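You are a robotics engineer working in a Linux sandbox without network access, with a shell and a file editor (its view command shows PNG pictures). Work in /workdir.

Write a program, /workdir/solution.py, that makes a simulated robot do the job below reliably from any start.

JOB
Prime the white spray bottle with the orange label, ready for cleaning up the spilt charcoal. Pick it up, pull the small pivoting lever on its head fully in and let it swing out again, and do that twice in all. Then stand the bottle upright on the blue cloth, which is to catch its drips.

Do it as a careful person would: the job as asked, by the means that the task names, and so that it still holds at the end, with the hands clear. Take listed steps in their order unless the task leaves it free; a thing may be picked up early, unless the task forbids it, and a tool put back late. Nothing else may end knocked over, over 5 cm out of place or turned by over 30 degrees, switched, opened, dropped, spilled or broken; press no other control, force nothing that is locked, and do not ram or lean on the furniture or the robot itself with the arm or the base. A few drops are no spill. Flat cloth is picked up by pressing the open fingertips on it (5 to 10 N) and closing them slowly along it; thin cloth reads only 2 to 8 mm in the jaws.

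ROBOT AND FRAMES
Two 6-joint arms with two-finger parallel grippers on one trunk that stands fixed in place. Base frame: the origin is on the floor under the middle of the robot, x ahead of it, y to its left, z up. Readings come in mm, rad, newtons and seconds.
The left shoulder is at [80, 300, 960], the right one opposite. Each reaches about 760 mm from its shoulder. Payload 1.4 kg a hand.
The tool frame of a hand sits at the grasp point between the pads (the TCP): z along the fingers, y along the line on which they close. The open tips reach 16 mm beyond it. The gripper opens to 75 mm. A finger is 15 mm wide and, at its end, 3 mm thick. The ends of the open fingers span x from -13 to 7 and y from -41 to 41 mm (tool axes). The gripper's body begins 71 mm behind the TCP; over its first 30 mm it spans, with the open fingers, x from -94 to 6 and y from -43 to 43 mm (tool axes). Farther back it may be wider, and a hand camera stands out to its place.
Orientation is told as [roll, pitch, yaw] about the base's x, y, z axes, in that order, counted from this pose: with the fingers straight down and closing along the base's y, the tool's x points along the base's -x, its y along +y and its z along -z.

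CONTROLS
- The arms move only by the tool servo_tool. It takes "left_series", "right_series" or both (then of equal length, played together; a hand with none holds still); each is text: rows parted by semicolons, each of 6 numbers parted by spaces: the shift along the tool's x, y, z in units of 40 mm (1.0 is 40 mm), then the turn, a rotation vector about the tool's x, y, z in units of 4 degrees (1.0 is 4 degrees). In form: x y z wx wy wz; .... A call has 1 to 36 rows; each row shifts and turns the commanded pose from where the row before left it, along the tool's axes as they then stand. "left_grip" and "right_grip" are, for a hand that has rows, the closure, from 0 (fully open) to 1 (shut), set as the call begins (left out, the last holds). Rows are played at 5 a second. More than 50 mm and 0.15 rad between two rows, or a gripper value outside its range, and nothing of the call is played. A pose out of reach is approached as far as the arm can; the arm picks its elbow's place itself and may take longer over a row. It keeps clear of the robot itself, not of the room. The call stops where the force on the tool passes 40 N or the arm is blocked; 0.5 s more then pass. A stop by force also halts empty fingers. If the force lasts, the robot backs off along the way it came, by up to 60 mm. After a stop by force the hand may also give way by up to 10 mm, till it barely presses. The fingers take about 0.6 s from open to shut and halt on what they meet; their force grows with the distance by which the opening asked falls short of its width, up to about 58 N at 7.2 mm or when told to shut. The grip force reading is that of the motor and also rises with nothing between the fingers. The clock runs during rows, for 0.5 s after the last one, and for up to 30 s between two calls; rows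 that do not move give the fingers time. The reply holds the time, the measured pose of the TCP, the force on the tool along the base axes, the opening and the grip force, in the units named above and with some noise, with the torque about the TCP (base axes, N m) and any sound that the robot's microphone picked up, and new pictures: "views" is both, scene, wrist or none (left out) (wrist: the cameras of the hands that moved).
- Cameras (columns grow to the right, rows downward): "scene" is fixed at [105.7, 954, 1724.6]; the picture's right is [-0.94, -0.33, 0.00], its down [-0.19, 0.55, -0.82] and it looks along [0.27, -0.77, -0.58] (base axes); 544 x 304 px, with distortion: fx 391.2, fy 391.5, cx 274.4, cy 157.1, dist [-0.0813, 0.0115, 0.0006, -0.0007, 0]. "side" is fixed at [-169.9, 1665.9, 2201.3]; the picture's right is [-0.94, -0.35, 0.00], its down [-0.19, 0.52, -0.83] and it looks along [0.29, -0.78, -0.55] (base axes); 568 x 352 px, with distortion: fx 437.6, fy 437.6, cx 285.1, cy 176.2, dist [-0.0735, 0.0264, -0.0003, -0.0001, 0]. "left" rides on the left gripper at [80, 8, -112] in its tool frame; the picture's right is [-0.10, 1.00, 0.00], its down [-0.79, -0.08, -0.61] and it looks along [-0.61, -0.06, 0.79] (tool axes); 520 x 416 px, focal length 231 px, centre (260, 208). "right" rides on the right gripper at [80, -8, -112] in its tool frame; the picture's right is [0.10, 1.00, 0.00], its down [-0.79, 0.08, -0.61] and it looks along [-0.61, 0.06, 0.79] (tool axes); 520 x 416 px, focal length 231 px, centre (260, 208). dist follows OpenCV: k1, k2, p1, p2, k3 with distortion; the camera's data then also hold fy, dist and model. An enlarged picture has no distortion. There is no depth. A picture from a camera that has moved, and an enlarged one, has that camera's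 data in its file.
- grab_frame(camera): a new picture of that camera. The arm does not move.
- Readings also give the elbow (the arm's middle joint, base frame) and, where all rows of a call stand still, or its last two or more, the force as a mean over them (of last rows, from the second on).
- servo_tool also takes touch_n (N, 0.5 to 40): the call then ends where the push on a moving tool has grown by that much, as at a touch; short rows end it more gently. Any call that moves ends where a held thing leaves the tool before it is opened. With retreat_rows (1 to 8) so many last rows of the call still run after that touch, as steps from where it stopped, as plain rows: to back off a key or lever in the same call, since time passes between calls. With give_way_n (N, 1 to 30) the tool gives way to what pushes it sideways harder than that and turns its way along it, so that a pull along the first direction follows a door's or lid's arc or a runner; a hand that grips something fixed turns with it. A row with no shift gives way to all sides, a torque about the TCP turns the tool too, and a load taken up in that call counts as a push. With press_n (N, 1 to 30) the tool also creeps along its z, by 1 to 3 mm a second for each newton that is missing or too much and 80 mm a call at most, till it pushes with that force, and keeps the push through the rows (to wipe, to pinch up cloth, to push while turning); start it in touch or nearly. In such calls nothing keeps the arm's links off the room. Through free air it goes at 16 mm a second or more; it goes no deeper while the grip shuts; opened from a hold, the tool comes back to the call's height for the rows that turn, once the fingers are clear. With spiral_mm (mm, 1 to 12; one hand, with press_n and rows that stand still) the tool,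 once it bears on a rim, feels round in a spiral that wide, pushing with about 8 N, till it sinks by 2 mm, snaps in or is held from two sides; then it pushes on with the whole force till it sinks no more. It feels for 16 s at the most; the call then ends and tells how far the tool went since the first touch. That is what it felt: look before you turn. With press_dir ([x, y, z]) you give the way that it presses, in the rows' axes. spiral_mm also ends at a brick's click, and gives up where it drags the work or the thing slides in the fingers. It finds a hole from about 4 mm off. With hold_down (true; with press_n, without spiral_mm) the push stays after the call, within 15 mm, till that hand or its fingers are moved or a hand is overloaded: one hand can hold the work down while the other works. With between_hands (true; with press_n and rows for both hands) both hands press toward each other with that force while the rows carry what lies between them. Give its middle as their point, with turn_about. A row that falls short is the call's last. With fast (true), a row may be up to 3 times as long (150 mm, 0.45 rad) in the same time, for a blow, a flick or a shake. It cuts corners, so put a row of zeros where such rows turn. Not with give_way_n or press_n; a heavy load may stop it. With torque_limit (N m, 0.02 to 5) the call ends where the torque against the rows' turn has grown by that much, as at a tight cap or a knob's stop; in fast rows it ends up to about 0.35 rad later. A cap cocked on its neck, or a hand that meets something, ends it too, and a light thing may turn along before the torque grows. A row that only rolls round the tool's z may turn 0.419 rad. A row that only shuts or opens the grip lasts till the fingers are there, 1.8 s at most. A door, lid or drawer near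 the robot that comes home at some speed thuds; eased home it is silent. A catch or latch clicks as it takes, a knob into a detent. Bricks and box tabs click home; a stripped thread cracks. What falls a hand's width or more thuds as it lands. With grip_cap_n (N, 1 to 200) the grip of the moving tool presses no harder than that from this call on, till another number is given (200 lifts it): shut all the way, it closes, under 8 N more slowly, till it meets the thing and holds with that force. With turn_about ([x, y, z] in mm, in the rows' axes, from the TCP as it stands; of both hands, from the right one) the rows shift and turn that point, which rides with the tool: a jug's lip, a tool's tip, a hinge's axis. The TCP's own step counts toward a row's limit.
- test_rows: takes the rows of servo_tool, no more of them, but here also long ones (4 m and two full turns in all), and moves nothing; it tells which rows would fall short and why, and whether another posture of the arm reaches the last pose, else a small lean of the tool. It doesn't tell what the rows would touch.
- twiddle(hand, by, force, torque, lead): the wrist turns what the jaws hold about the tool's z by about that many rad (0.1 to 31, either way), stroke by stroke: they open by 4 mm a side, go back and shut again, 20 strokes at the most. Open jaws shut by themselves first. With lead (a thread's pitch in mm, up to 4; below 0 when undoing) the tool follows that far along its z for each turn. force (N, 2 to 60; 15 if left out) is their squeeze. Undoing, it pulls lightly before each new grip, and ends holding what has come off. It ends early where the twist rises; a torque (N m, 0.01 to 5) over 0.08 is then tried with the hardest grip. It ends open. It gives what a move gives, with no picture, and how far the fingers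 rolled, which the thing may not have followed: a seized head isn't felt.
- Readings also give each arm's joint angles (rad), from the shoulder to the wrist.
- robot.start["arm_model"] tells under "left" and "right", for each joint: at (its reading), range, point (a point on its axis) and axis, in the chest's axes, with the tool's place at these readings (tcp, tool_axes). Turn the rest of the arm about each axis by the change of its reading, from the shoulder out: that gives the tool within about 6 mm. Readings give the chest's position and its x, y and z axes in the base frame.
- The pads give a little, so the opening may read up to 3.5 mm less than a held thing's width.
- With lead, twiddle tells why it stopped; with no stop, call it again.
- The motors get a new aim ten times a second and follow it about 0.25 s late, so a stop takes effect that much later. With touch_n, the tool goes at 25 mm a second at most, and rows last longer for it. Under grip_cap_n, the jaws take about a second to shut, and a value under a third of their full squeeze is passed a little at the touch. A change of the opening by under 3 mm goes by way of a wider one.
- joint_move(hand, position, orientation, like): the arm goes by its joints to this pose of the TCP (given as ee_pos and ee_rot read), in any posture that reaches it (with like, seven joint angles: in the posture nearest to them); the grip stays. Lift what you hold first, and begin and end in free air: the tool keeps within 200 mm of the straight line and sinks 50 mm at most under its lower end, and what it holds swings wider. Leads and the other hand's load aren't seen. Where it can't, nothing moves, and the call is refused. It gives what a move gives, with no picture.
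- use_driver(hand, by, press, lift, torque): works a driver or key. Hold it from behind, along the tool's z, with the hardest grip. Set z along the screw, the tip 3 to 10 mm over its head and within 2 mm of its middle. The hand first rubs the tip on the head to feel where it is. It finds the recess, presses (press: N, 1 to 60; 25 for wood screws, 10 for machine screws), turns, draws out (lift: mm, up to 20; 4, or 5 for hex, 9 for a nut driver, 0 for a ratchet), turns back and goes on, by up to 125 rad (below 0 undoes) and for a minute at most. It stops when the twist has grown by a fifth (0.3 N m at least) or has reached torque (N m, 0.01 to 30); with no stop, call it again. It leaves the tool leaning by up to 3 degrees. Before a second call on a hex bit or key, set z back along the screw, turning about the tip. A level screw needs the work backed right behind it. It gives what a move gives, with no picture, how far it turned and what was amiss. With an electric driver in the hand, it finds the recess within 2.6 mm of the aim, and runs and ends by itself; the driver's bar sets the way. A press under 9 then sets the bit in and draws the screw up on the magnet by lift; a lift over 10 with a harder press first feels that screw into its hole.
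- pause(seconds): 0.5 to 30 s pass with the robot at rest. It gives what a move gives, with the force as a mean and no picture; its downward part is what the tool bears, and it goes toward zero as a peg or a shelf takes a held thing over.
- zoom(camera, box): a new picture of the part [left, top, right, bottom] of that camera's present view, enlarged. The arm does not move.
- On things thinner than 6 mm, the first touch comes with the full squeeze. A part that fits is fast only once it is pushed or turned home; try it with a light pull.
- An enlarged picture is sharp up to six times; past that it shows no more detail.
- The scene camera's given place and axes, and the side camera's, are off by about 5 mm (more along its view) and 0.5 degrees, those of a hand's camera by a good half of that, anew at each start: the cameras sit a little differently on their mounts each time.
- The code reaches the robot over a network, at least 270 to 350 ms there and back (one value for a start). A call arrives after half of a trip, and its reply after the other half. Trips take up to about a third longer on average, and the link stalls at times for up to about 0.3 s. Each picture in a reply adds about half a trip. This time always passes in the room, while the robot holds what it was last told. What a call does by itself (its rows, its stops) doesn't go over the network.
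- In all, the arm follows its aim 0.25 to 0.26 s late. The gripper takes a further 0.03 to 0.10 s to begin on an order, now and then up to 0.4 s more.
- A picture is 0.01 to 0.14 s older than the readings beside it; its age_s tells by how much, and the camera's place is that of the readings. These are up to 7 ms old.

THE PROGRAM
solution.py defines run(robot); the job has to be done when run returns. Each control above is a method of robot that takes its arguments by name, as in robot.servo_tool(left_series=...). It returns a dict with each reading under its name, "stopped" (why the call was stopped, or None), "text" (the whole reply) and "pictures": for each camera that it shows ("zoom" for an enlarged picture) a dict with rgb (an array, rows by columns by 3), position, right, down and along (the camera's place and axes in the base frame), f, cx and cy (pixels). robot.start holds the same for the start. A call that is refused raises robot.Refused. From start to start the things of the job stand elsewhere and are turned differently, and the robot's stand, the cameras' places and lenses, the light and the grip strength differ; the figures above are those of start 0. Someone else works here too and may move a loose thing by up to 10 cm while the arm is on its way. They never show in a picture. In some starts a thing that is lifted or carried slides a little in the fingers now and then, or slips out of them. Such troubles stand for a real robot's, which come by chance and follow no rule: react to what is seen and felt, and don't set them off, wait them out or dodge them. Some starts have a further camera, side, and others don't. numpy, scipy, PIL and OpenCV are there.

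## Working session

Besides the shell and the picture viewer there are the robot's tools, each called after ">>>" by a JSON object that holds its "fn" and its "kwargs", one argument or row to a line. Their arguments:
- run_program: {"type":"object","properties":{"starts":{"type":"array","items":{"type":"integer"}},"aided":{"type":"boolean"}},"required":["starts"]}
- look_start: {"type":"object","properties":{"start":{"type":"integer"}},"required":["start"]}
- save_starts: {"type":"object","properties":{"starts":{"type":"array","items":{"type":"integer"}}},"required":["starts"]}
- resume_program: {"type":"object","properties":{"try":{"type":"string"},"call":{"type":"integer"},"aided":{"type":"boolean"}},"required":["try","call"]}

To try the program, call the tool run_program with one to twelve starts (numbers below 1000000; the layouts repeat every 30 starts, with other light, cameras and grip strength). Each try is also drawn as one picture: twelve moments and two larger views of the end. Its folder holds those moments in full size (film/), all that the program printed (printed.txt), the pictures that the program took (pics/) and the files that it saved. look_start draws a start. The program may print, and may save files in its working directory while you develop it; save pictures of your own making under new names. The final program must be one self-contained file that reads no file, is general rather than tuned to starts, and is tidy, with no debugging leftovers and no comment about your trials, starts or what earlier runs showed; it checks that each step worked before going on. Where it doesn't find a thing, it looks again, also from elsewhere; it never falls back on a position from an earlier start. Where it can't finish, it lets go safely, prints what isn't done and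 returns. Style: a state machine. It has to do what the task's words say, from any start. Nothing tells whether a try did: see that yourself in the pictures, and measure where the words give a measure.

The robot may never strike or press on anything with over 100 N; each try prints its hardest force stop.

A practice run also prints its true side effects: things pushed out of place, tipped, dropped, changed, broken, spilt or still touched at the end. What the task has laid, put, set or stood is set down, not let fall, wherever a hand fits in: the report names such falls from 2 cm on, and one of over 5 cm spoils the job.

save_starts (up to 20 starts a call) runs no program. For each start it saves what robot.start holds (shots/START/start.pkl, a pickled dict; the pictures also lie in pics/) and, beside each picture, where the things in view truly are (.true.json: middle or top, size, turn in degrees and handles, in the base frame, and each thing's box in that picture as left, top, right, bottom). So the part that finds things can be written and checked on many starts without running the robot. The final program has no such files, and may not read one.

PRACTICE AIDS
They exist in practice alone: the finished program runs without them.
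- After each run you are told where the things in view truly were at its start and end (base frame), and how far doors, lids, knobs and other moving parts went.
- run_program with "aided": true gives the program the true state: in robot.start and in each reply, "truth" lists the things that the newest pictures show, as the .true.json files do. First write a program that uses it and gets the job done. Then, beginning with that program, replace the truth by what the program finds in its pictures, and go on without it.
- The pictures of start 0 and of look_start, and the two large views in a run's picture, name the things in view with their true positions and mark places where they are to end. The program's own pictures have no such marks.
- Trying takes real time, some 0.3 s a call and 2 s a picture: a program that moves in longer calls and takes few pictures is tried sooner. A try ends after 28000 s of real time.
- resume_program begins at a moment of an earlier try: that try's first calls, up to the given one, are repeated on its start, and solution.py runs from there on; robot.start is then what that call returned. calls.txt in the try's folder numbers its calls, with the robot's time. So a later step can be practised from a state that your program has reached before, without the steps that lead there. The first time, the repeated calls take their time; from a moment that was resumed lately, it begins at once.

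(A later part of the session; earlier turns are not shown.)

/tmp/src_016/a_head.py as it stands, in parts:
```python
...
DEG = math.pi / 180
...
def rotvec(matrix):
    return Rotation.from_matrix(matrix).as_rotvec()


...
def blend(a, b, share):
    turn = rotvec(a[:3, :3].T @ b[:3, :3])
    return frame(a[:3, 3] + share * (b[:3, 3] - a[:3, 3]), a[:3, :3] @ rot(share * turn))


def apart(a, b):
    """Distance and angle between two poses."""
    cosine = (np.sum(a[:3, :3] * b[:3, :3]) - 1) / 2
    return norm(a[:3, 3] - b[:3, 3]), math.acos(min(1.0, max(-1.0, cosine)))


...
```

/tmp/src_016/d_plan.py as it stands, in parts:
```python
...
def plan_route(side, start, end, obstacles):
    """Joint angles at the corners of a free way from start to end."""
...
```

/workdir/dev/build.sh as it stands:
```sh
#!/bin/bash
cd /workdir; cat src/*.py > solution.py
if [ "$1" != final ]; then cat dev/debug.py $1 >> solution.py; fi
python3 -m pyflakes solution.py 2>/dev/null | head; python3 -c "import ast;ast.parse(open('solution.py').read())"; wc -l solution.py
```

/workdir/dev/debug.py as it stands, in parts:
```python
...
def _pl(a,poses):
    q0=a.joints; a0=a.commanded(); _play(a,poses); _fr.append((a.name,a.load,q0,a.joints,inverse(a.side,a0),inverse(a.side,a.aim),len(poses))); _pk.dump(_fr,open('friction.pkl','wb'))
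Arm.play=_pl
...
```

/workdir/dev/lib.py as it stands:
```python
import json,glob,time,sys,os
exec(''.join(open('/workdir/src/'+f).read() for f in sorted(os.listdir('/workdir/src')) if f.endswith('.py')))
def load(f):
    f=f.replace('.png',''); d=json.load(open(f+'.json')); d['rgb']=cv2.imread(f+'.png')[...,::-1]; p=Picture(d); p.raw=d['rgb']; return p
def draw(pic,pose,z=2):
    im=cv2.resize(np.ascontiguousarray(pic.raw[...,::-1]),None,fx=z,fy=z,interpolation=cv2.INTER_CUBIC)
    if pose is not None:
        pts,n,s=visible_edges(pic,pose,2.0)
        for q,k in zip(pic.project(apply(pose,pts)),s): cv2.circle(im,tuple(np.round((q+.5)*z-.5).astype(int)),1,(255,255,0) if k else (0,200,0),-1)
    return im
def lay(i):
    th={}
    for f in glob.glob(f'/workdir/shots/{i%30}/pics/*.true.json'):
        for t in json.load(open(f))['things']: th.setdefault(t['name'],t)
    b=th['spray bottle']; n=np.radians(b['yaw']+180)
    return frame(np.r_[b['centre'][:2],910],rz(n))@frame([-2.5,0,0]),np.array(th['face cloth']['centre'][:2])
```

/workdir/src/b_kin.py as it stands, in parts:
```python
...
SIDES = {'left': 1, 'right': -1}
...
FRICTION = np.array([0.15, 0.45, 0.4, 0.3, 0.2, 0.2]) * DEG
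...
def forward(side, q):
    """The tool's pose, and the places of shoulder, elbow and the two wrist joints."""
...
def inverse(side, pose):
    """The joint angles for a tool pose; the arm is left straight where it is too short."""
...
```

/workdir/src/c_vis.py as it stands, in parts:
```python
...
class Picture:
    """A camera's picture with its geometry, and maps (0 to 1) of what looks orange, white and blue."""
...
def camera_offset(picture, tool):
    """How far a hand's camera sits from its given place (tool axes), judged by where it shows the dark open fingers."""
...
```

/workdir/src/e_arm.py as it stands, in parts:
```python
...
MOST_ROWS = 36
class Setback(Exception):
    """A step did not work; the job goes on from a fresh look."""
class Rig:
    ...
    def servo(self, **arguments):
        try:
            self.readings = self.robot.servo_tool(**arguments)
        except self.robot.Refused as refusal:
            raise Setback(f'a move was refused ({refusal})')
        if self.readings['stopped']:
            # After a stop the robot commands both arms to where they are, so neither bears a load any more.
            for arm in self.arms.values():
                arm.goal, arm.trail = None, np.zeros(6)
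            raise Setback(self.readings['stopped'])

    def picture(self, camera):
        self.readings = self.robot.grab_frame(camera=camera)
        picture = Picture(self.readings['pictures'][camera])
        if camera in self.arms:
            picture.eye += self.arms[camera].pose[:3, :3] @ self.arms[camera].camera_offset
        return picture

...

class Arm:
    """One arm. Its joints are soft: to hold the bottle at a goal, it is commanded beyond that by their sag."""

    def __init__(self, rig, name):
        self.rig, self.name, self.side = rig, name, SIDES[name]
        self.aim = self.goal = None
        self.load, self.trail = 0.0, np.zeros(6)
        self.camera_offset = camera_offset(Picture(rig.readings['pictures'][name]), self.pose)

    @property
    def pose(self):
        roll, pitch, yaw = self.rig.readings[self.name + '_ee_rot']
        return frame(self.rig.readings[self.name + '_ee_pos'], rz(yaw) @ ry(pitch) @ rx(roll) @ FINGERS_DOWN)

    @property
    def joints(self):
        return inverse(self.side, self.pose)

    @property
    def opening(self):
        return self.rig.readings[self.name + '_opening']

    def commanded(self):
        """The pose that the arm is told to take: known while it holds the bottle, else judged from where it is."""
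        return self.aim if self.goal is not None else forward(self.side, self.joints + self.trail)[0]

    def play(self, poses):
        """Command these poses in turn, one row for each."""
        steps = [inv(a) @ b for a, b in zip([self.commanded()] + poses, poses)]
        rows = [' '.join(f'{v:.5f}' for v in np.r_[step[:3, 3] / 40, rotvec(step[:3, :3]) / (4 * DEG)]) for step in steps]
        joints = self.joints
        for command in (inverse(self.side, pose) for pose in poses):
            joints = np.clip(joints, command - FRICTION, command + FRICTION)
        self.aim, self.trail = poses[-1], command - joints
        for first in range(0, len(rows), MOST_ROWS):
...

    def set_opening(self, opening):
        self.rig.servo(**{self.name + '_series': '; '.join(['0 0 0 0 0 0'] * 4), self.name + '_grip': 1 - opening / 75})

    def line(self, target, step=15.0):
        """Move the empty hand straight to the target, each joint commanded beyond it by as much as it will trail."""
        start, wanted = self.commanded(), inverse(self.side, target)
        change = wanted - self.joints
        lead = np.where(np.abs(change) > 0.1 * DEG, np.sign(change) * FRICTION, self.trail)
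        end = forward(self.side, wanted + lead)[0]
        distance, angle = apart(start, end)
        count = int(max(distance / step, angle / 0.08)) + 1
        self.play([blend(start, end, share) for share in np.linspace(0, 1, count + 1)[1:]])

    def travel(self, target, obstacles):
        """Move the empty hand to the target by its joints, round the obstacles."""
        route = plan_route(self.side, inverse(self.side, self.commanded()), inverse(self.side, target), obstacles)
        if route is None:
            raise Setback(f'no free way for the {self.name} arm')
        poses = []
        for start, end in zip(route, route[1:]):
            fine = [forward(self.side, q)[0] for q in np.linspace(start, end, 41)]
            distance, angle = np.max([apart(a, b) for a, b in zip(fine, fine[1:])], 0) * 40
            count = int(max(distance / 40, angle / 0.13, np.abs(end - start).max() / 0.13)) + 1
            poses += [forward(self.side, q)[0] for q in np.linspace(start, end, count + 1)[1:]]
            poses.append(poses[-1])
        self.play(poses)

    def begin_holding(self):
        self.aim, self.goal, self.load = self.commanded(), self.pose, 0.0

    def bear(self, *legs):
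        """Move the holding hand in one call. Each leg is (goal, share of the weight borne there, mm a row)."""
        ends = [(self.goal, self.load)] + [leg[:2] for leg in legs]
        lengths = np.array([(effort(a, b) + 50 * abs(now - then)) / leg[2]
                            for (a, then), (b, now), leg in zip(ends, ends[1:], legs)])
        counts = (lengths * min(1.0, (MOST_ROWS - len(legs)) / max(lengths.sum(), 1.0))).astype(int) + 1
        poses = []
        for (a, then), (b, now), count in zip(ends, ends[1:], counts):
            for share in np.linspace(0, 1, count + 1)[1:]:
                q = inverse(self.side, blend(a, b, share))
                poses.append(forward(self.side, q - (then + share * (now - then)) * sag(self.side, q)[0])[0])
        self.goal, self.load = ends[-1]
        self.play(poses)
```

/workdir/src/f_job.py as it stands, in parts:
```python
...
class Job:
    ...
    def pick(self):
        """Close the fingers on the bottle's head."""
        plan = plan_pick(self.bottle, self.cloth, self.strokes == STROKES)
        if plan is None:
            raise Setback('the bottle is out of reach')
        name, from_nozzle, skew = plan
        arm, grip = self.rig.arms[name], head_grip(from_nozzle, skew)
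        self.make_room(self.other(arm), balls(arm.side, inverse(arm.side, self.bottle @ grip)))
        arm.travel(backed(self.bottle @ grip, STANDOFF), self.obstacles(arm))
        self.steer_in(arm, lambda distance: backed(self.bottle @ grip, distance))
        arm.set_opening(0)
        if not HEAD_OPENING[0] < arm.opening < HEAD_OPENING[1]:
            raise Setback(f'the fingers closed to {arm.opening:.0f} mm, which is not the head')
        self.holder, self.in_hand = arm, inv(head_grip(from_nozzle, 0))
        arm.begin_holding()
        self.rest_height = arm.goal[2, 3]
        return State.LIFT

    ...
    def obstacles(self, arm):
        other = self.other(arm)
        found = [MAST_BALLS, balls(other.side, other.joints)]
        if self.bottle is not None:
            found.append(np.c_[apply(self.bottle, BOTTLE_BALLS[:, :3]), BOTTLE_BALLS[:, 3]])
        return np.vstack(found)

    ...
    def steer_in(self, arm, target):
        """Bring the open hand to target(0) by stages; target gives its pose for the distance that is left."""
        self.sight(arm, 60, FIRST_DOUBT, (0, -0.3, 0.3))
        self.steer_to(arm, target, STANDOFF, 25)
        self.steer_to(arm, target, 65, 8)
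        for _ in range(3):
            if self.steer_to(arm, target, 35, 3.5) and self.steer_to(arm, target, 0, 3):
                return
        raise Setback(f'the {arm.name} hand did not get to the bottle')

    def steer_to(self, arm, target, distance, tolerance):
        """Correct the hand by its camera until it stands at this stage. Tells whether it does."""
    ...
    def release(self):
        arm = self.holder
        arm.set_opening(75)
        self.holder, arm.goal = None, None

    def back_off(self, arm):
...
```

```bash
cd /workdir && python3 - <<'EOF'
def sub(f,a,b,n=1):
    s=open(f).read(); assert s.count(a)==1,(f,a,s.count(a)); open(f,'w').write(s.replace(a,b))
sub('src/e_arm.py','''        self.readings = self.robot.grab_frame(camera=camera)
        picture = Picture(self.readings['pictures'][camera])
''','''        picture = Picture(self.robot.grab_frame(camera=camera)['pictures'][camera])
''')
EOF
cat > dev/sub.py <<'EOF'
def sub(f,a,b):
    f='/workdir/src/'+f if '/' not in f else f
    s=open(f).read(); assert s.count(a)==1,(f,a,s.count(a)); open(f,'w').write(s.replace(a,b))
def between(f,a,b,new):
    f='/workdir/src/'+f; s=open(f).read(); i=s.index(a); j=s.index(b,i); open(f,'w').write(s[:i]+new+s[j:])
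EOF
dev/build.sh
```

```text
1195 solution.py
```

>>> {"fn": "run_program", "kwargs": {
  "starts": [62],
  "aided": true
}}

```text
start 62: the program ran to its end; ended at 140 s after 81 calls; force stops 0; side effects: none; picture: runs/018_start62/film.png
truly, at the start (base frame, mm): spray bottle middle [550.0, -242.0, 1045.0], turned -167.0 degrees; spray bottle trigger middle [586.0, -234.0, 1135.0], turned to -0.0 degrees (shut 0.0, open 20.0); face cloth middle [672.0, 128.0, 913.0], its own corners [[541.0, 249.0, 913.0], [549.0, 6.0, 914.0], [795.0, 13.0, 913.0], [787.0, 255.0, 914.0]], 100% lying open; pill box's Monday lid middle [522.0, 496.0, 784.0], turned to -0.0 degrees (shut 0.0, open 125.0); pill box's Tuesday lid middle [548.0, 495.0, 784.0], turned to -0.0 degrees (shut 0.0, open 125.0); pill box's Wednesday lid middle [574.0, 493.0, 784.0], turned to -0.0 degrees (shut 0.0, open 125.0); pill box's Thursday lid middle [600.0, 491.0, 784.0], turned to -0.0 degrees (shut 0.0, open 125.0); pill box middle [600.0, 492.0, 771.0], turned -4.0 degrees; pill box's Friday lid middle [626.0, 489.0, 784.0], turned to -0.0 degrees (shut 0.0, open 125.0); pill box's Saturday lid middle [652.0, 487.0, 784.0], turned to -0.0 degrees (shut 0.0, open 125.0); pill box's Sunday lid middle [678.0, 486.0, 784.0], turned to -0.0 degrees (shut 0.0, open 125.0); kitchen scale tare button middle [550.0, 631.0, 779.0], slid to -0.0 (shut 0.0, open 2.0); top sink unit drawer middle [726.0, 52.0, 779.0], slid to 0.0 (shut 0.0, open 475.0)
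truly, at the end (base frame, mm): spray bottle middle [666.0, 127.0, 1048.0], turned -169.0 degrees; spray bottle trigger middle [701.0, 134.0, 1139.0], turned to -0.0 degrees (shut 0.0, open 20.0); face cloth middle [672.0, 128.0, 913.0], its own corners [[541.0, 249.0, 913.0], [550.0, 7.0, 914.0], [795.0, 12.0, 913.0], [787.0, 255.0, 914.0]], 100% lying open
truly, parts that move: spray bottle trigger turns from 0 (shut) to 20 (open) degrees: -0 at the start, -0 to 20 on the way, -0 at the end; pill box's Monday lid turns from 0 (shut) to 125 (open) degrees: -0 at the start, -0 to -0 on the way, -0 at the end; pill box's Tuesday lid turns from 0 (shut) to 125 (open) degrees: -0 at the start, -0 to -0 on the way, -0 at the end; pill box's Wednesday lid turns from 0 (shut) to 125 (open) degrees: -0 at the start, -0 to -0 on the way, -0 at the end; pill box's Thursday lid turns from 0 (shut) to 125 (open) degrees: -0 at the start, -0 to -0 on the way, -0 at the end; pill box's Friday lid turns from 0 (shut) to 125 (open) degrees: -0 at the start, -0 to -0 on the way, -0 at the end; pill box's Saturday lid turns from 0 (shut) to 125 (open) degrees: -0 at the start, -0 to -0 on the way, -0 at the end; pill box's Sunday lid turns from 0 (shut) to 125 (open) degrees: -0 at the start, -0 to -0 on the way, -0 at the end
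Done: the bottle is primed and stands on the cloth.
```

```bash
cd /workdir && python3 dev/summ2.py 018; grep -A42 "^PUMP" runs/018_start62/log.txt | cut -c1-150 | head -50; head -1 runs/018_start62/log.txt
```

```text
018_start62 re su pi li pu de su pi li de su pa
     sup [0.48 0.48] turn 3 lead 13.2 F 16 trig ['20.0@61', '20.0@60'] grips 24.0(5 0 251) 52.2(16 1 206) 52.6(16 1 206) 24.0(6 -1 253)
PUMP bottle [611 -67 971 yaw 60 tilt -1.8 -1.3] cloth 671 134
  #19 39s l 13 rows  [505 4 1173 yaw -32 dip -23.2 roll 1.8] open 75.1 24.0 F -4 2 -0 0.1  
  #20 sight 0.63 moved -2 -2 2 / 1.7
     tcp in bottle [15 124 202 yaw -90 dip -22.1 roll 0.9] bottle [608 -73 973 yaw 58 tilt -1.5 -0.2]
  #21 42s l 4 rows  [553 -23 1179 yaw -32 dip -24.6 roll 1.4] open 75.1 24.0 F -5 3 -2 0.2  
  #22 sight 0.52 moved 3 2 2 / 0.8
     tcp in bottle [15 71 205 yaw -90 dip -22.7 roll 0.6] bottle [613 -73 976 yaw 58 tilt -2.1 0.3]
  #23 44s l 3 rows  [581 -38 1179 yaw -32 dip -25.1 roll 0.8] open 75.1 24.0 F -7 4 -1 0.1  
  #24 sight 0.56 moved -2 3 -3 / 1.0
     tcp in bottle [15 35 207 yaw -91 dip -23.9 roll 0.1] bottle [608 -69 973 yaw 59 tilt -1.4 -0.0]
  #25 46s l 1 rows  [582 -36 1170 yaw -31 dip -23.7 roll 0.6] open 75.1 24.0 F 5 -3 0 0.1  
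  #26 sight 0.52 moved -0 -1 2 / 0.2
     tcp in bottle [19 36 195 yaw -90 dip -22.6 roll -0.2] bottle [608 -70 975 yaw 59 tilt -1.4 -0.1]
  #27 48s l 2 rows  [579 -36 1176 yaw -31 dip -23.5 roll 0.6] open 75.1 24.0 F 0 -1 -2 0.1  
    TRUE [598.0, -71.0, 1105.0] -121.0 -0.0
  #28 sight 0.55 moved -2 -1 -2 / 0.2
     tcp in bottle [18 37 203 yaw -90 dip -22.3 roll -0.1] bottle [606 -71 973 yaw 59 tilt -1.4 -0.1]
  #29 50s l 3 rows  [599 -56 1194 yaw -32 dip -26.4 roll 0.6] open 75.1 24.0 F -10 7 -3 0.0  
    TRUE [615.0, -92.0, 1105.0] -125.0 -0.0
  #30 sight 0.48 moved 15 -16 -3 / 3.1
     tcp in bottle [15 22 223 yaw -88 dip -24.5 roll -0.7] bottle [618 -80 971 yaw 57 tilt -2.3 -0.1]
  #31 52s l 2 rows  [594 -46 1156 yaw -33 dip -22.3 roll 1.4] open 75.1 24.0 F 6 -5 0 0.0  
    TRUE [601.0, -71.0, 1106.0] -121.0 -0.0
  #32 sight 0.50 moved -8 13 4 / 0.6
     tcp in bottle [13 19 181 yaw -89 dip -20.1 roll -0.4] bottle [612 -66 975 yaw 57 tilt -2.9 -0.3]
  #33 54s l 3 rows  [578 -33 1183 yaw -34 dip -25.8 roll 1.8] open 75.1 24.0 F 5 -4 -0 0.1  
  #34 sight 0.56 moved 1 1 -1 / 0.6
     tcp in bottle [15 39 211 yaw -91 dip -23.2 roll 0.4] bottle [613 -68 974 yaw 58 tilt -3.0 0.2]
  #35 56s l 2 rows  [578 -31 1183 yaw -33 dip -26.4 roll 1.5] open 75.1 24.0 F -1 0 1 0.0  
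  #36 sight 0.56 moved 0 -0 -2 / 0.2
     tcp in bottle [17 40 212 yaw -90 dip -23.9 roll 0.1] bottle [613 -68 972 yaw 58 tilt -2.9 0.1]
  #37 58s l 1 rows  [579 -33 1174 yaw -33 dip -25.3 roll 1.3] open 75.1 24.0 F -2 0 1 0.1  
    TRUE [600.0, -71.0, 1105.0] -121.0 -0.0
    TRUE [601.0, -71.0, 1105.0] -121.0 -0.0
  #38 sight 0.56 moved -1 -2 1 / 0.3
     tcp in bottle [18 39 202 yaw -90 dip -23.0 roll 0.1] bottle [612 -70 973 yaw 58 tilt -2.6 0.2]
  #39 60s l 3 rows  [609 -52 1178 yaw -32 dip -25.4 roll 1.1] open 75.1 24.0 F -9 7 -2 0.3  
    TRUE [600.0, -71.0, 1105.0] -121.0 -0.0
  #40 sight 0.50 moved -2 1 -4 / 0.8
     tcp in bottle [18 2 207 yaw -89 dip -23.2 roll -0.5] bottle [611 -68 971 yaw 58 tilt -2.8 -0.2]
  #41 62s l 1 rows  [608 -54 1176 yaw -33 dip -25.4 roll 1.7] open 75.1 24.0 F 2 0 3 0.1  
  #42 sight 0.53 moved -1 0 -2 / 0.6
     tcp in bottle [16 1 206 yaw -90 dip -23.2 roll -0.3] bottle [611 -66 970 yaw 57 tilt -2.9 -0.5]
offsets ['3.0 2.6 -2.5', '-0.9 -0.2 1.2']
```

```bash
cd /workdir && python3 - <<'EOF'
exec(open('/workdir/dev/lib.py').read())
import pickle
np.set_printoptions(precision=2,suppress=True,linewidth=200)
for x in pickle.load(open('runs/018_start62/friction.pkl','rb')):
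    if x[0]=='left' and x[6]<20:
        n,l,q0,q1,a0,a1,k=x
        print(k,'q1',q1/DEG,'moved',(q1-q0)/DEG,'cmd',(a1-a0)/DEG,'aim',forward(1,a1)[0][:3,3].round(),'got',forward(1,q1)[0][:3,3].round())
EOF
head -8 runs/018_start62/log.txt; python3 - <<'EOF'
import pickle,glob
for i in (2,32,0,1,3,4):
    s=pickle.load(open(f'/workdir/shots/{i}/start.pkl','rb')); print(i,s['left_ee_pos'],s['left_ee_rot'],s['right_ee_pos'])
EOF
```

```text
6 q1 [-4.32 21.33 71.04 87.37 89.58 -4.43] moved [ -4.34  -5.43 -22.26  27.55  -0.02  -4.17] cmd [ -4.9   -5.29 -26.84  31.61  -0.01  -4.95] aim [ 377.  330. 1034.] got [ 380.  326. 1015.]
12 q1 [ -5.91 -53.99 129.13  24.58  84.3   -1.15] moved [ -1.59 -75.32  58.09 -62.8   -5.27   3.28] cmd [ -1.   -74.76  58.74 -63.71  -4.96   3.68] aim [ 320.  310. 1150.] got [ 317.  311. 1152.]
13 q1 [ 34.7    9.98 117.57 -60.8   92.54  -3.08] moved [ 40.38  63.97 -11.73 -85.32   7.9   -2.01] cmd [ 40.52  64.88 -12.31 -85.98   8.65  -2.69] aim [ 507.    5. 1174.] got [ 505.    4. 1173.]
4 q1 [ 33.92  21.34 102.7  -58.7   91.88  -2.38] moved [ -0.77  11.36 -14.87   2.1   -0.66   0.7 ] cmd [ -1.07  11.54 -14.99   3.13  -1.26   1.69] aim [ 555.  -25. 1174.] got [ 553.  -23. 1179.]
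3 q1 [ 33.39  28.22  93.04 -56.39  91.19  -1.49] moved [-0.54  6.88 -9.66  2.31 -0.69  0.89] cmd [-0.56  6.87 -9.74  2.57 -0.74  0.93] aim [ 584.  -39. 1176.] got [ 581.  -38. 1179.]
1 q1 [ 33.32  28.02  94.11 -55.85  91.89  -1.5 ] moved [-0.06 -0.2   1.07  0.55  0.7  -0.01] cmd [ 0.1  -1.87  2.01  0.66  1.12 -0.6 ] aim [ 579.  -32. 1176.] got [ 582.  -36. 1170.]
2 q1 [ 33.61  26.94  94.04 -54.46  91.99  -1.55] moved [ 0.28 -1.09 -0.07  1.38  0.1  -0.05] cmd [ 0.57 -0.91 -1.07  0.77  0.34 -0.36] aim [ 577.  -36. 1185.] got [ 579.  -36. 1176.]
3 q1 [ 34.08  33.41  82.68 -52.5   92.11  -1.69] moved [  0.48   6.47 -11.36   1.96   0.12  -0.14] cmd [  0.05   8.56 -11.55   3.2    0.01  -0.2 ] aim [ 608.  -57. 1175.] got [ 599.  -56. 1194.]
2 q1 [ 33.15  31.72  90.44 -54.5   90.33  -1.61] moved [-0.94 -1.69  7.76 -2.   -1.77  0.08] cmd [-0.96 -3.97  8.74 -3.92 -2.45  0.62] aim [ 586.  -44. 1177.] got [ 594.  -46. 1156.]
3 q1 [ 32.61  27.18  94.34 -57.34  89.12  -1.56] moved [-0.54 -4.54  3.9  -2.84 -1.21  0.05] cmd [-0.55 -4.35  4.29 -2.85 -1.1   0.02] aim [ 578.  -31. 1180.] got [ 578.  -33. 1183.]
2 q1 [ 32.57  27.27  94.85 -58.54  89.62  -1.45] moved [-0.04  0.09  0.51 -1.2   0.49  0.11] cmd [ 0.02  1.46  0.56 -0.93  0.94  0.18] aim [ 582.  -31. 1169.] got [ 578.  -31. 1183.]
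1 q1 [ 32.66  27.73  95.11 -58.17  89.54  -1.26] moved [ 0.1   0.46  0.26  0.37 -0.08  0.19] cmd [ 0.41  0.58  0.12  0.84  0.24 -0.05] aim [ 581.  -35. 1165.] got [ 579.  -33. 1174.]
3 q1 [ 32.87  35.03  82.73 -53.16  90.34  -1.4 ] moved [  0.21   7.3  -12.38   5.01   0.8   -0.14] cmd [  0.28   7.54 -13.38   5.06   0.66  -0.52] aim [ 610.  -56. 1174.] got [ 609.  -52. 1178.]
1 q1 [ 32.93  35.18  83.   -53.54  89.8   -1.77] moved [ 0.06  0.15  0.26 -0.38 -0.54 -0.37] cmd [ 0.02 -0.03  1.5  -1.09 -0.88 -0.38] aim [ 607.  -55. 1168.] got [ 608.  -54. 1176.]
9 q1 [ 33.06  10.83 118.19 -63.45  89.89  -2.05] moved [  0.26 -24.47  35.12  -9.7   -0.05  -0.41] cmd [ -0.02 -25.58  35.36 -10.65  -0.02   0.01] aim [ 505.   12. 1177.] got [ 509.   10. 1171.]
13 q1 [ -6.   -53.99 130.03  22.93  84.11  -0.77] moved [-39.06 -64.82  11.84  86.39  -5.78   1.28] cmd [-38.66 -63.68  10.79  87.72  -5.08   1.29] aim [ 320.  310. 1150.] got [ 320.  311. 1152.]
14 q1 [ 46.95   5.49  93.69  -0.98 127.28   4.82] moved [ 53.01  59.58 -36.57 -23.84  43.28   5.58] cmd [ 53.61  60.22 -36.57 -25.41  44.29   5.21] aim [ 470.    1. 1170.] got [ 470.    4. 1170.]
4 q1 [ 43.5   15.52  86.58  -7.49 125.03   1.72] moved [-3.45 10.03 -7.11 -6.51 -2.25 -3.1 ] cmd [-3.68 10.05 -7.55 -6.44 -3.13 -3.21] aim [ 525.  -13. 1164.] got [ 523.  -10. 1161.]
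3 q1 [ 40.34  20.45  80.38  -7.7  119.44   0.5 ] moved [-3.16  4.93 -6.2  -0.21 -5.58 -1.22] cmd [-3.24  5.21 -6.59  0.8  -5.45 -1.19] aim [ 558.  -14. 1161.] got [ 555.  -14. 1164.]
3 q1 [ 38.04  28.36  69.48  -5.2  117.33   0.05] moved [ -2.3    7.91 -10.89   2.5   -2.12  -0.45] cmd [ -2.22   7.82 -10.71   3.    -1.9   -0.51] aim [ 593.  -19. 1159.] got [ 592.  -20. 1164.]
2 q1 [ 23.74  33.97  60.62  -2.63 123.6   -0.06] moved [ 0.09 -0.11  0.18 -0.21  0.03 -0.04] cmd [ 0.18  0.11 -0.54 -0.63  0.13 -0.52] aim [ 672.  132. 1168.] got [ 671.  131. 1168.]
9 q1 [ 33.4   11.47  92.59 -10.88 133.3    0.43] moved [  9.62 -22.51  32.01  -8.27   9.66   0.49] cmd [  9.8  -23.5   32.56  -9.11   9.85   0.71] aim [ 551.  111. 1170.] got [ 554.  110. 1163.]
12 q1 [ -5.14 -53.93 129.71  22.95  85.24  -0.47] moved [-38.54 -65.4   37.12  33.83 -48.06  -0.89] cmd [-39.02 -64.32  36.39  35.14 -48.89  -1.58] aim [ 320.  310. 1150.] got [ 320.  310. 1154.]
offsets ['3.0 2.6 -2.5', '-0.9 -0.2 1.2']
READY bottle None cloth None
  #0 search 1 0.70 [546 -243 905 yaw 15 tilt -0.6 0.7]
  #0 search 1 0.93 [548 -247 903 yaw 12 tilt 0.2 1.0]
  #1 3s l 6 rows  [380 326 1016 yaw -55 dip 89.5 roll -0.4] open 75.1 74.9 F 3 -0 1 0.1  
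    TRUE [550.0, -242.0, 1045.0] -167.0 -0.0
  #2 6s l 12 rows  [317 311 1152 yaw 0 dip 9.7 roll 0.2] open 75.1 74.9 F 0 -0 2 0.1  
  #3 9s r 6 rows  [286 -328 1030 yaw 64 dip 89.7 roll 0.2] open 75.1 74.9 F -2 2 -4 0.1  
2 [398.4, 298.9, 886.2] [-0.007, -0.007, -0.005] [306.0, -298.2, 884.5]
32 [398.3, 299.1, 886.2] [-0.007, -0.007, -0.005] [306.0, -298.2, 884.7]
0 [303.1, 300.0, 890.8] [-0.009, 0.007, 0.0] [305.3, -301.9, 884.3]
1 [311.5, 299.4, 1033.3] [0.003, -0.03, -0.011] [237.0, -462.2, 1034.5]
3 [325.2, 300.2, 1030.0] [0.007, -0.084, -0.008] [238.2, -461.0, 1034.2]
4 [305.7, 302.1, 885.5] [0.005, 0.0, 0.0] [306.0, -299.7, 884.5]
```

View /workdir/runs/018_start62/film.png

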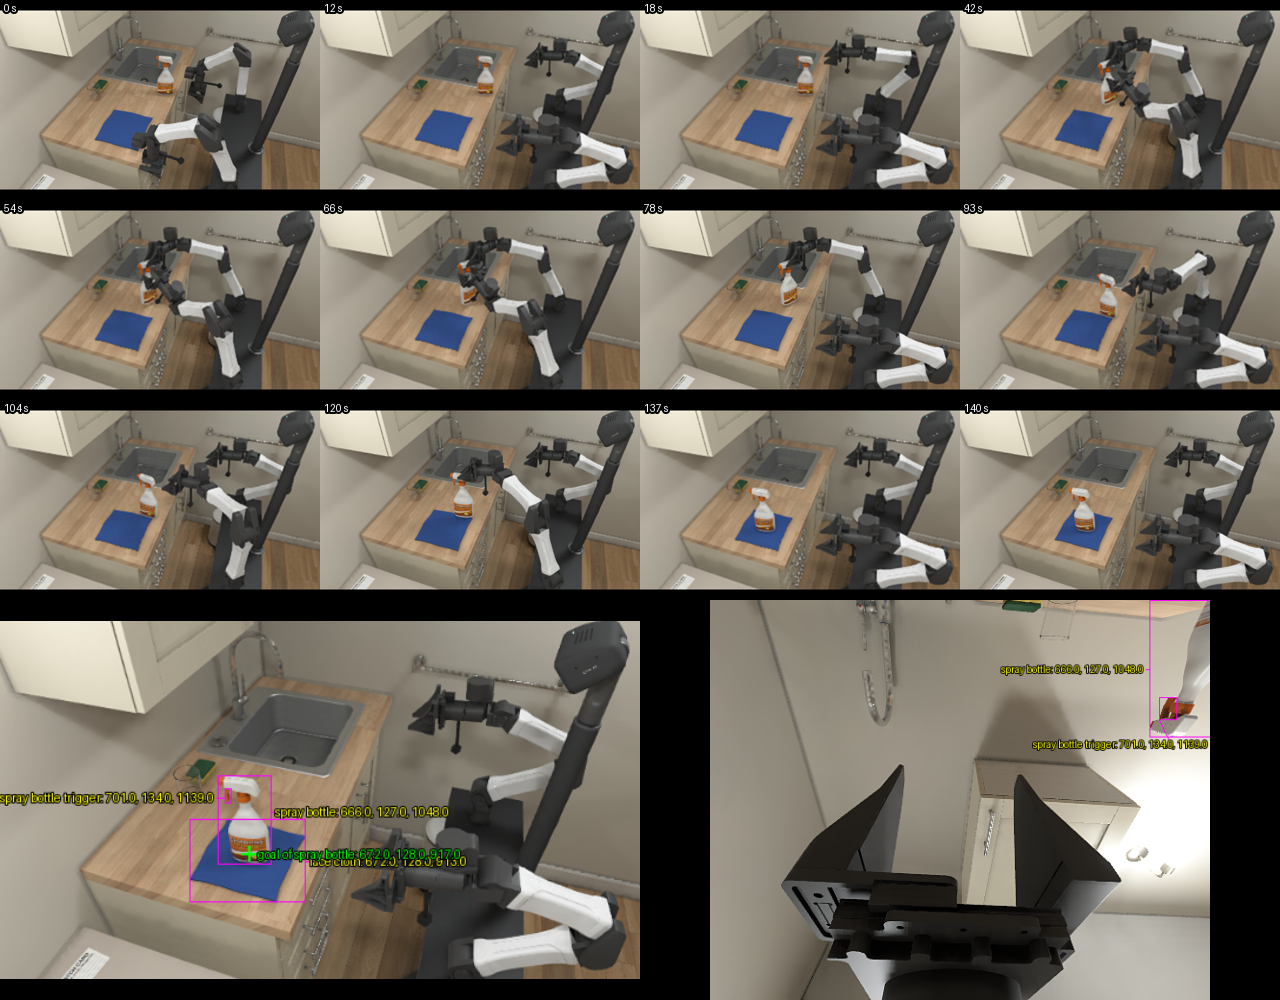

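```bash
cd /workdir && python3 - <<'EOF'
exec(open('dev/sub.py').read())
sub('e_arm.py','''                arm.goal, arm.trail = None, np.zeros(6)
''','''                arm.aim = arm.pose
                arm.anchor()
''')
between('e_arm.py','class Arm:','    @property\n    def pose','''class Arm:
    """One arm. Its joints are soft, so its aim, the pose that it is told to take, lies beyond where it is to get.

    An empty hand's joints trail by their friction: leads holds how far, for each joint going down and going up.
    A hand that holds the bottle at a goal also sags, by the share of the weight that it bears, its load.
    """

    def __init__(self, rig, name):
        self.rig, self.name, self.side = rig, name, SIDES[name]
        self.camera_offset = camera_offset(Picture(rig.readings['pictures'][name]), self.pose)
        self.aim, self.goal, self.load, self.leads = self.pose, None, 0.0, None
        self.anchor()

''')
between('e_arm.py','    def commanded(self):','    def set_opening','''    @property
    def lead(self):
        return inverse(self.side, self.aim) - self.joints

    def anchor(self):
        """Reckon the aim afresh from where the arm stands, bearing nothing."""
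        self.aim = forward(self.side, self.joints + np.clip(self.lead, -FRICTION, FRICTION))[0]
        self.goal, self.load, self.leads = None, 0.0, np.array([-FRICTION, FRICTION])

    def play(self, poses):
        """Aim at these poses in turn, one row for each."""
        steps = [inv(a) @ b for a, b in zip([self.aim] + poses, poses)]
        rows = [' '.join(f'{v:.5f}' for v in np.r_[step[:3, 3] / 40, rotvec(step[:3, :3]) / (4 * DEG)]) for step in steps]
        self.aim = poses[-1]
        for first in range(0, len(rows), MOST_ROWS):
            self.rig.servo(**{self.name + '_series': '; '.join(rows[first:first + MOST_ROWS])})

''')
between('e_arm.py','    def line(self','    def bear(self','''    def line(self, target, step=15.0):
        """Move the empty hand straight to the target, each joint led by as much as it last trailed going that way."""
        wanted, lead = inverse(self.side, target), self.lead
        change = wanted - self.joints
        moving = np.flatnonzero(np.abs(change) > 0.1 * DEG)
        ways = (change[moving] > 0).astype(int)
        lead[moving] = self.leads[ways, moving]
        end = forward(self.side, wanted + lead)[0]
        distance, angle = apart(self.aim, end)
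        count = int(max(distance / step, angle / 0.08)) + 1
        self.play([blend(self.aim, end, share) for share in np.linspace(0, 1, count + 1)[1:]])
        self.leads[ways, moving] = self.lead[moving]

    def travel(self, target, obstacles):
        """Move the empty hand to the target by its joints, round the obstacles."""
        self.anchor()
        route = plan_route(self.side, inverse(self.side, self.aim), inverse(self.side, target), obstacles)
        if route is None:
            raise Setback(f'no free way for the {self.name} arm')
        poses = []
        for start, end in zip(route, route[1:]):
            fine = [forward(self.side, q)[0] for q in np.linspace(start, end, 41)]
            distance, angle = np.max([apart(a, b) for a, b in zip(fine, fine[1:])], 0) * 40
            count = int(max(distance / 40, angle / 0.13, np.abs(end - start).max() / 0.13)) + 1
            poses += [forward(self.side, q)[0] for q in np.linspace(start, end, count + 1)[1:]]
            poses.append(poses[-1])
        self.play(poses)
        self.anchor()

''')
sub('f_job.py','''        arm.begin_holding()
''','''        arm.goal = arm.pose
''')
sub('f_job.py','''        self.holder, arm.goal = None, None
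''','''        arm.anchor()
        self.holder = None
''')
sub('f_job.py','''        self.steer_to(arm, target, 65, 8)
        for _ in range(3):
            if self.steer_to(arm, target, 35, 3.5) and self.steer_to(arm, target, 0, 3):
''','''        for _ in range(3):
            if all(self.steer_to(arm, target, *stage) for stage in ((65, 8), (35, 3.5), (0, 3))):
''')
sub('/workdir/dev/debug.py','a0=a.commanded()','a0=a.aim')
EOF
dev/build.sh
```

```text
1204 solution.py
```

>>> {"fn": "run_program", "kwargs": {
  "starts": [62],
  "aided": true
}}

```text
start 62: the program ran to its end; ended at 135 s after 77 calls; force stops 0; side effects: none; picture: runs/019_start62/film.png
truly, at the start (base frame, mm): spray bottle middle [550.0, -242.0, 1045.0], turned -167.0 degrees; spray bottle trigger middle [586.0, -234.0, 1135.0], turned to -0.0 degrees (shut 0.0, open 20.0); face cloth middle [672.0, 128.0, 913.0], its own corners [[541.0, 249.0, 913.0], [549.0, 6.0, 914.0], [795.0, 13.0, 913.0], [787.0, 255.0, 914.0]], 100% lying open; pill box's Monday lid middle [522.0, 496.0, 784.0], turned to -0.0 degrees (shut 0.0, open 125.0); pill box's Tuesday lid middle [548.0, 495.0, 784.0], turned to -0.0 degrees (shut 0.0, open 125.0); pill box's Wednesday lid middle [574.0, 493.0, 784.0], turned to -0.0 degrees (shut 0.0, open 125.0); pill box's Thursday lid middle [600.0, 491.0, 784.0], turned to -0.0 degrees (shut 0.0, open 125.0); pill box middle [600.0, 492.0, 771.0], turned -4.0 degrees; pill box's Friday lid middle [626.0, 489.0, 784.0], turned to -0.0 degrees (shut 0.0, open 125.0); pill box's Saturday lid middle [652.0, 487.0, 784.0], turned to -0.0 degrees (shut 0.0, open 125.0); pill box's Sunday lid middle [678.0, 486.0, 784.0], turned to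 -0.0 degrees (shut 0.0, open 125.0); kitchen scale tare button middle [550.0, 631.0, 779.0], slid to -0.0 (shut 0.0, open 2.0); top sink unit drawer middle [726.0, 52.0, 779.0], slid to 0.0 (shut 0.0, open 475.0)
truly, at the end (base frame, mm): spray bottle middle [668.0, 127.0, 1048.0], turned -168.0 degrees; spray bottle trigger middle [703.0, 135.0, 1139.0], turned to -0.0 degrees (shut 0.0, open 20.0); face cloth middle [672.0, 128.0, 913.0], its own corners [[541.0, 249.0, 913.0], [550.0, 6.0, 914.0], [795.0, 13.0, 913.0], [787.0, 255.0, 914.0]], 100% lying open
truly, parts that move: spray bottle trigger turns from 0 (shut) to 20 (open) degrees: -0 at the start, -0 to 20 on the way, -0 at the end; pill box's Monday lid turns from 0 (shut) to 125 (open) degrees: -0 at the start, -0 to -0 on the way, -0 at the end; pill box's Tuesday lid turns from 0 (shut) to 125 (open) degrees: -0 at the start, -0 to -0 on the way, -0 at the end; pill box's Wednesday lid turns from 0 (shut) to 125 (open) degrees: -0 at the start, -0 to -0 on the way, -0 at the end; pill box's Thursday lid turns from 0 (shut) to 125 (open) degrees: -0 at the start, -0 to -0 on the way, -0 at the end; pill box's Friday lid turns from 0 (shut) to 125 (open) degrees: -0 at the start, -0 to -0 on the way, -0 at the end; pill box's Saturday lid turns from 0 (shut) to 125 (open) degrees: -0 at the start, -0 to -0 on the way, -0 at the end; pill box's Sunday lid turns from 0 (shut) to 125 (open) degrees: -0 at the start, -0 to -0 on the way, -0 at the end
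Done: the bottle is primed and stands on the cloth.
```

```bash
cd /workdir && python3 dev/summ2.py 019; sed -n '/^PUMP/,/^DELIVER/p' runs/019_start62/log.txt | grep "tcp in\|TRUE" | cut -c1-70
```

```text
019_start62 re su pi li pu de su pi li de su pa
     sup [0.48 0.49] turn 3 lead 12.4 F 19 trig ['20.0@68', '20.0@67'] grips 23.9(6 2 252) 50.7(14 2 203) 50.1(14 2 203) 24.0(5 -1 252)
     tcp in bottle [15 126 205 yaw -90 dip -22.8 roll 1.8] bottle [609
     tcp in bottle [11 70 208 yaw -89 dip -22.9 roll 0.1] bottle [612 
    TRUE [596.0, -71.0, 1112.0] -121.0 -0.0
     tcp in bottle [17 34 205 yaw -90 dip -23.3 roll -0.0] bottle [609
     tcp in bottle [19 38 199 yaw -90 dip -23.0 roll 0.1] bottle [609 
     tcp in bottle [18 38 208 yaw -90 dip -23.2 roll -0.4] bottle [607
     tcp in bottle [16 40 202 yaw -91 dip -22.9 roll 0.6] bottle [608 
    TRUE [598.0, -72.0, 1112.0] -121.0 -0.0
     tcp in bottle [15 2 208 yaw -89 dip -23.1 roll -0.4] bottle [609 
     tcp in bottle [14 2 203 yaw -90 dip -22.8 roll -0.2] bottle [609 
    TRUE [599.0, -70.0, 1113.0] -121.0 20.0
    TRUE [598.0, -70.0, 1112.0] -121.0 -0.0
    TRUE [599.0, -67.0, 1112.0] -121.0 20.0
    TRUE [599.0, -68.0, 1112.0] -121.0 -0.0
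    TRUE [598.0, -68.0, 1112.0] -121.0 -0.0
```

```bash
cd /workdir && dev/build.sh && ls runs | tail -3
```

```text
1204 solution.py
017_start85
018_start62
019_start62
```

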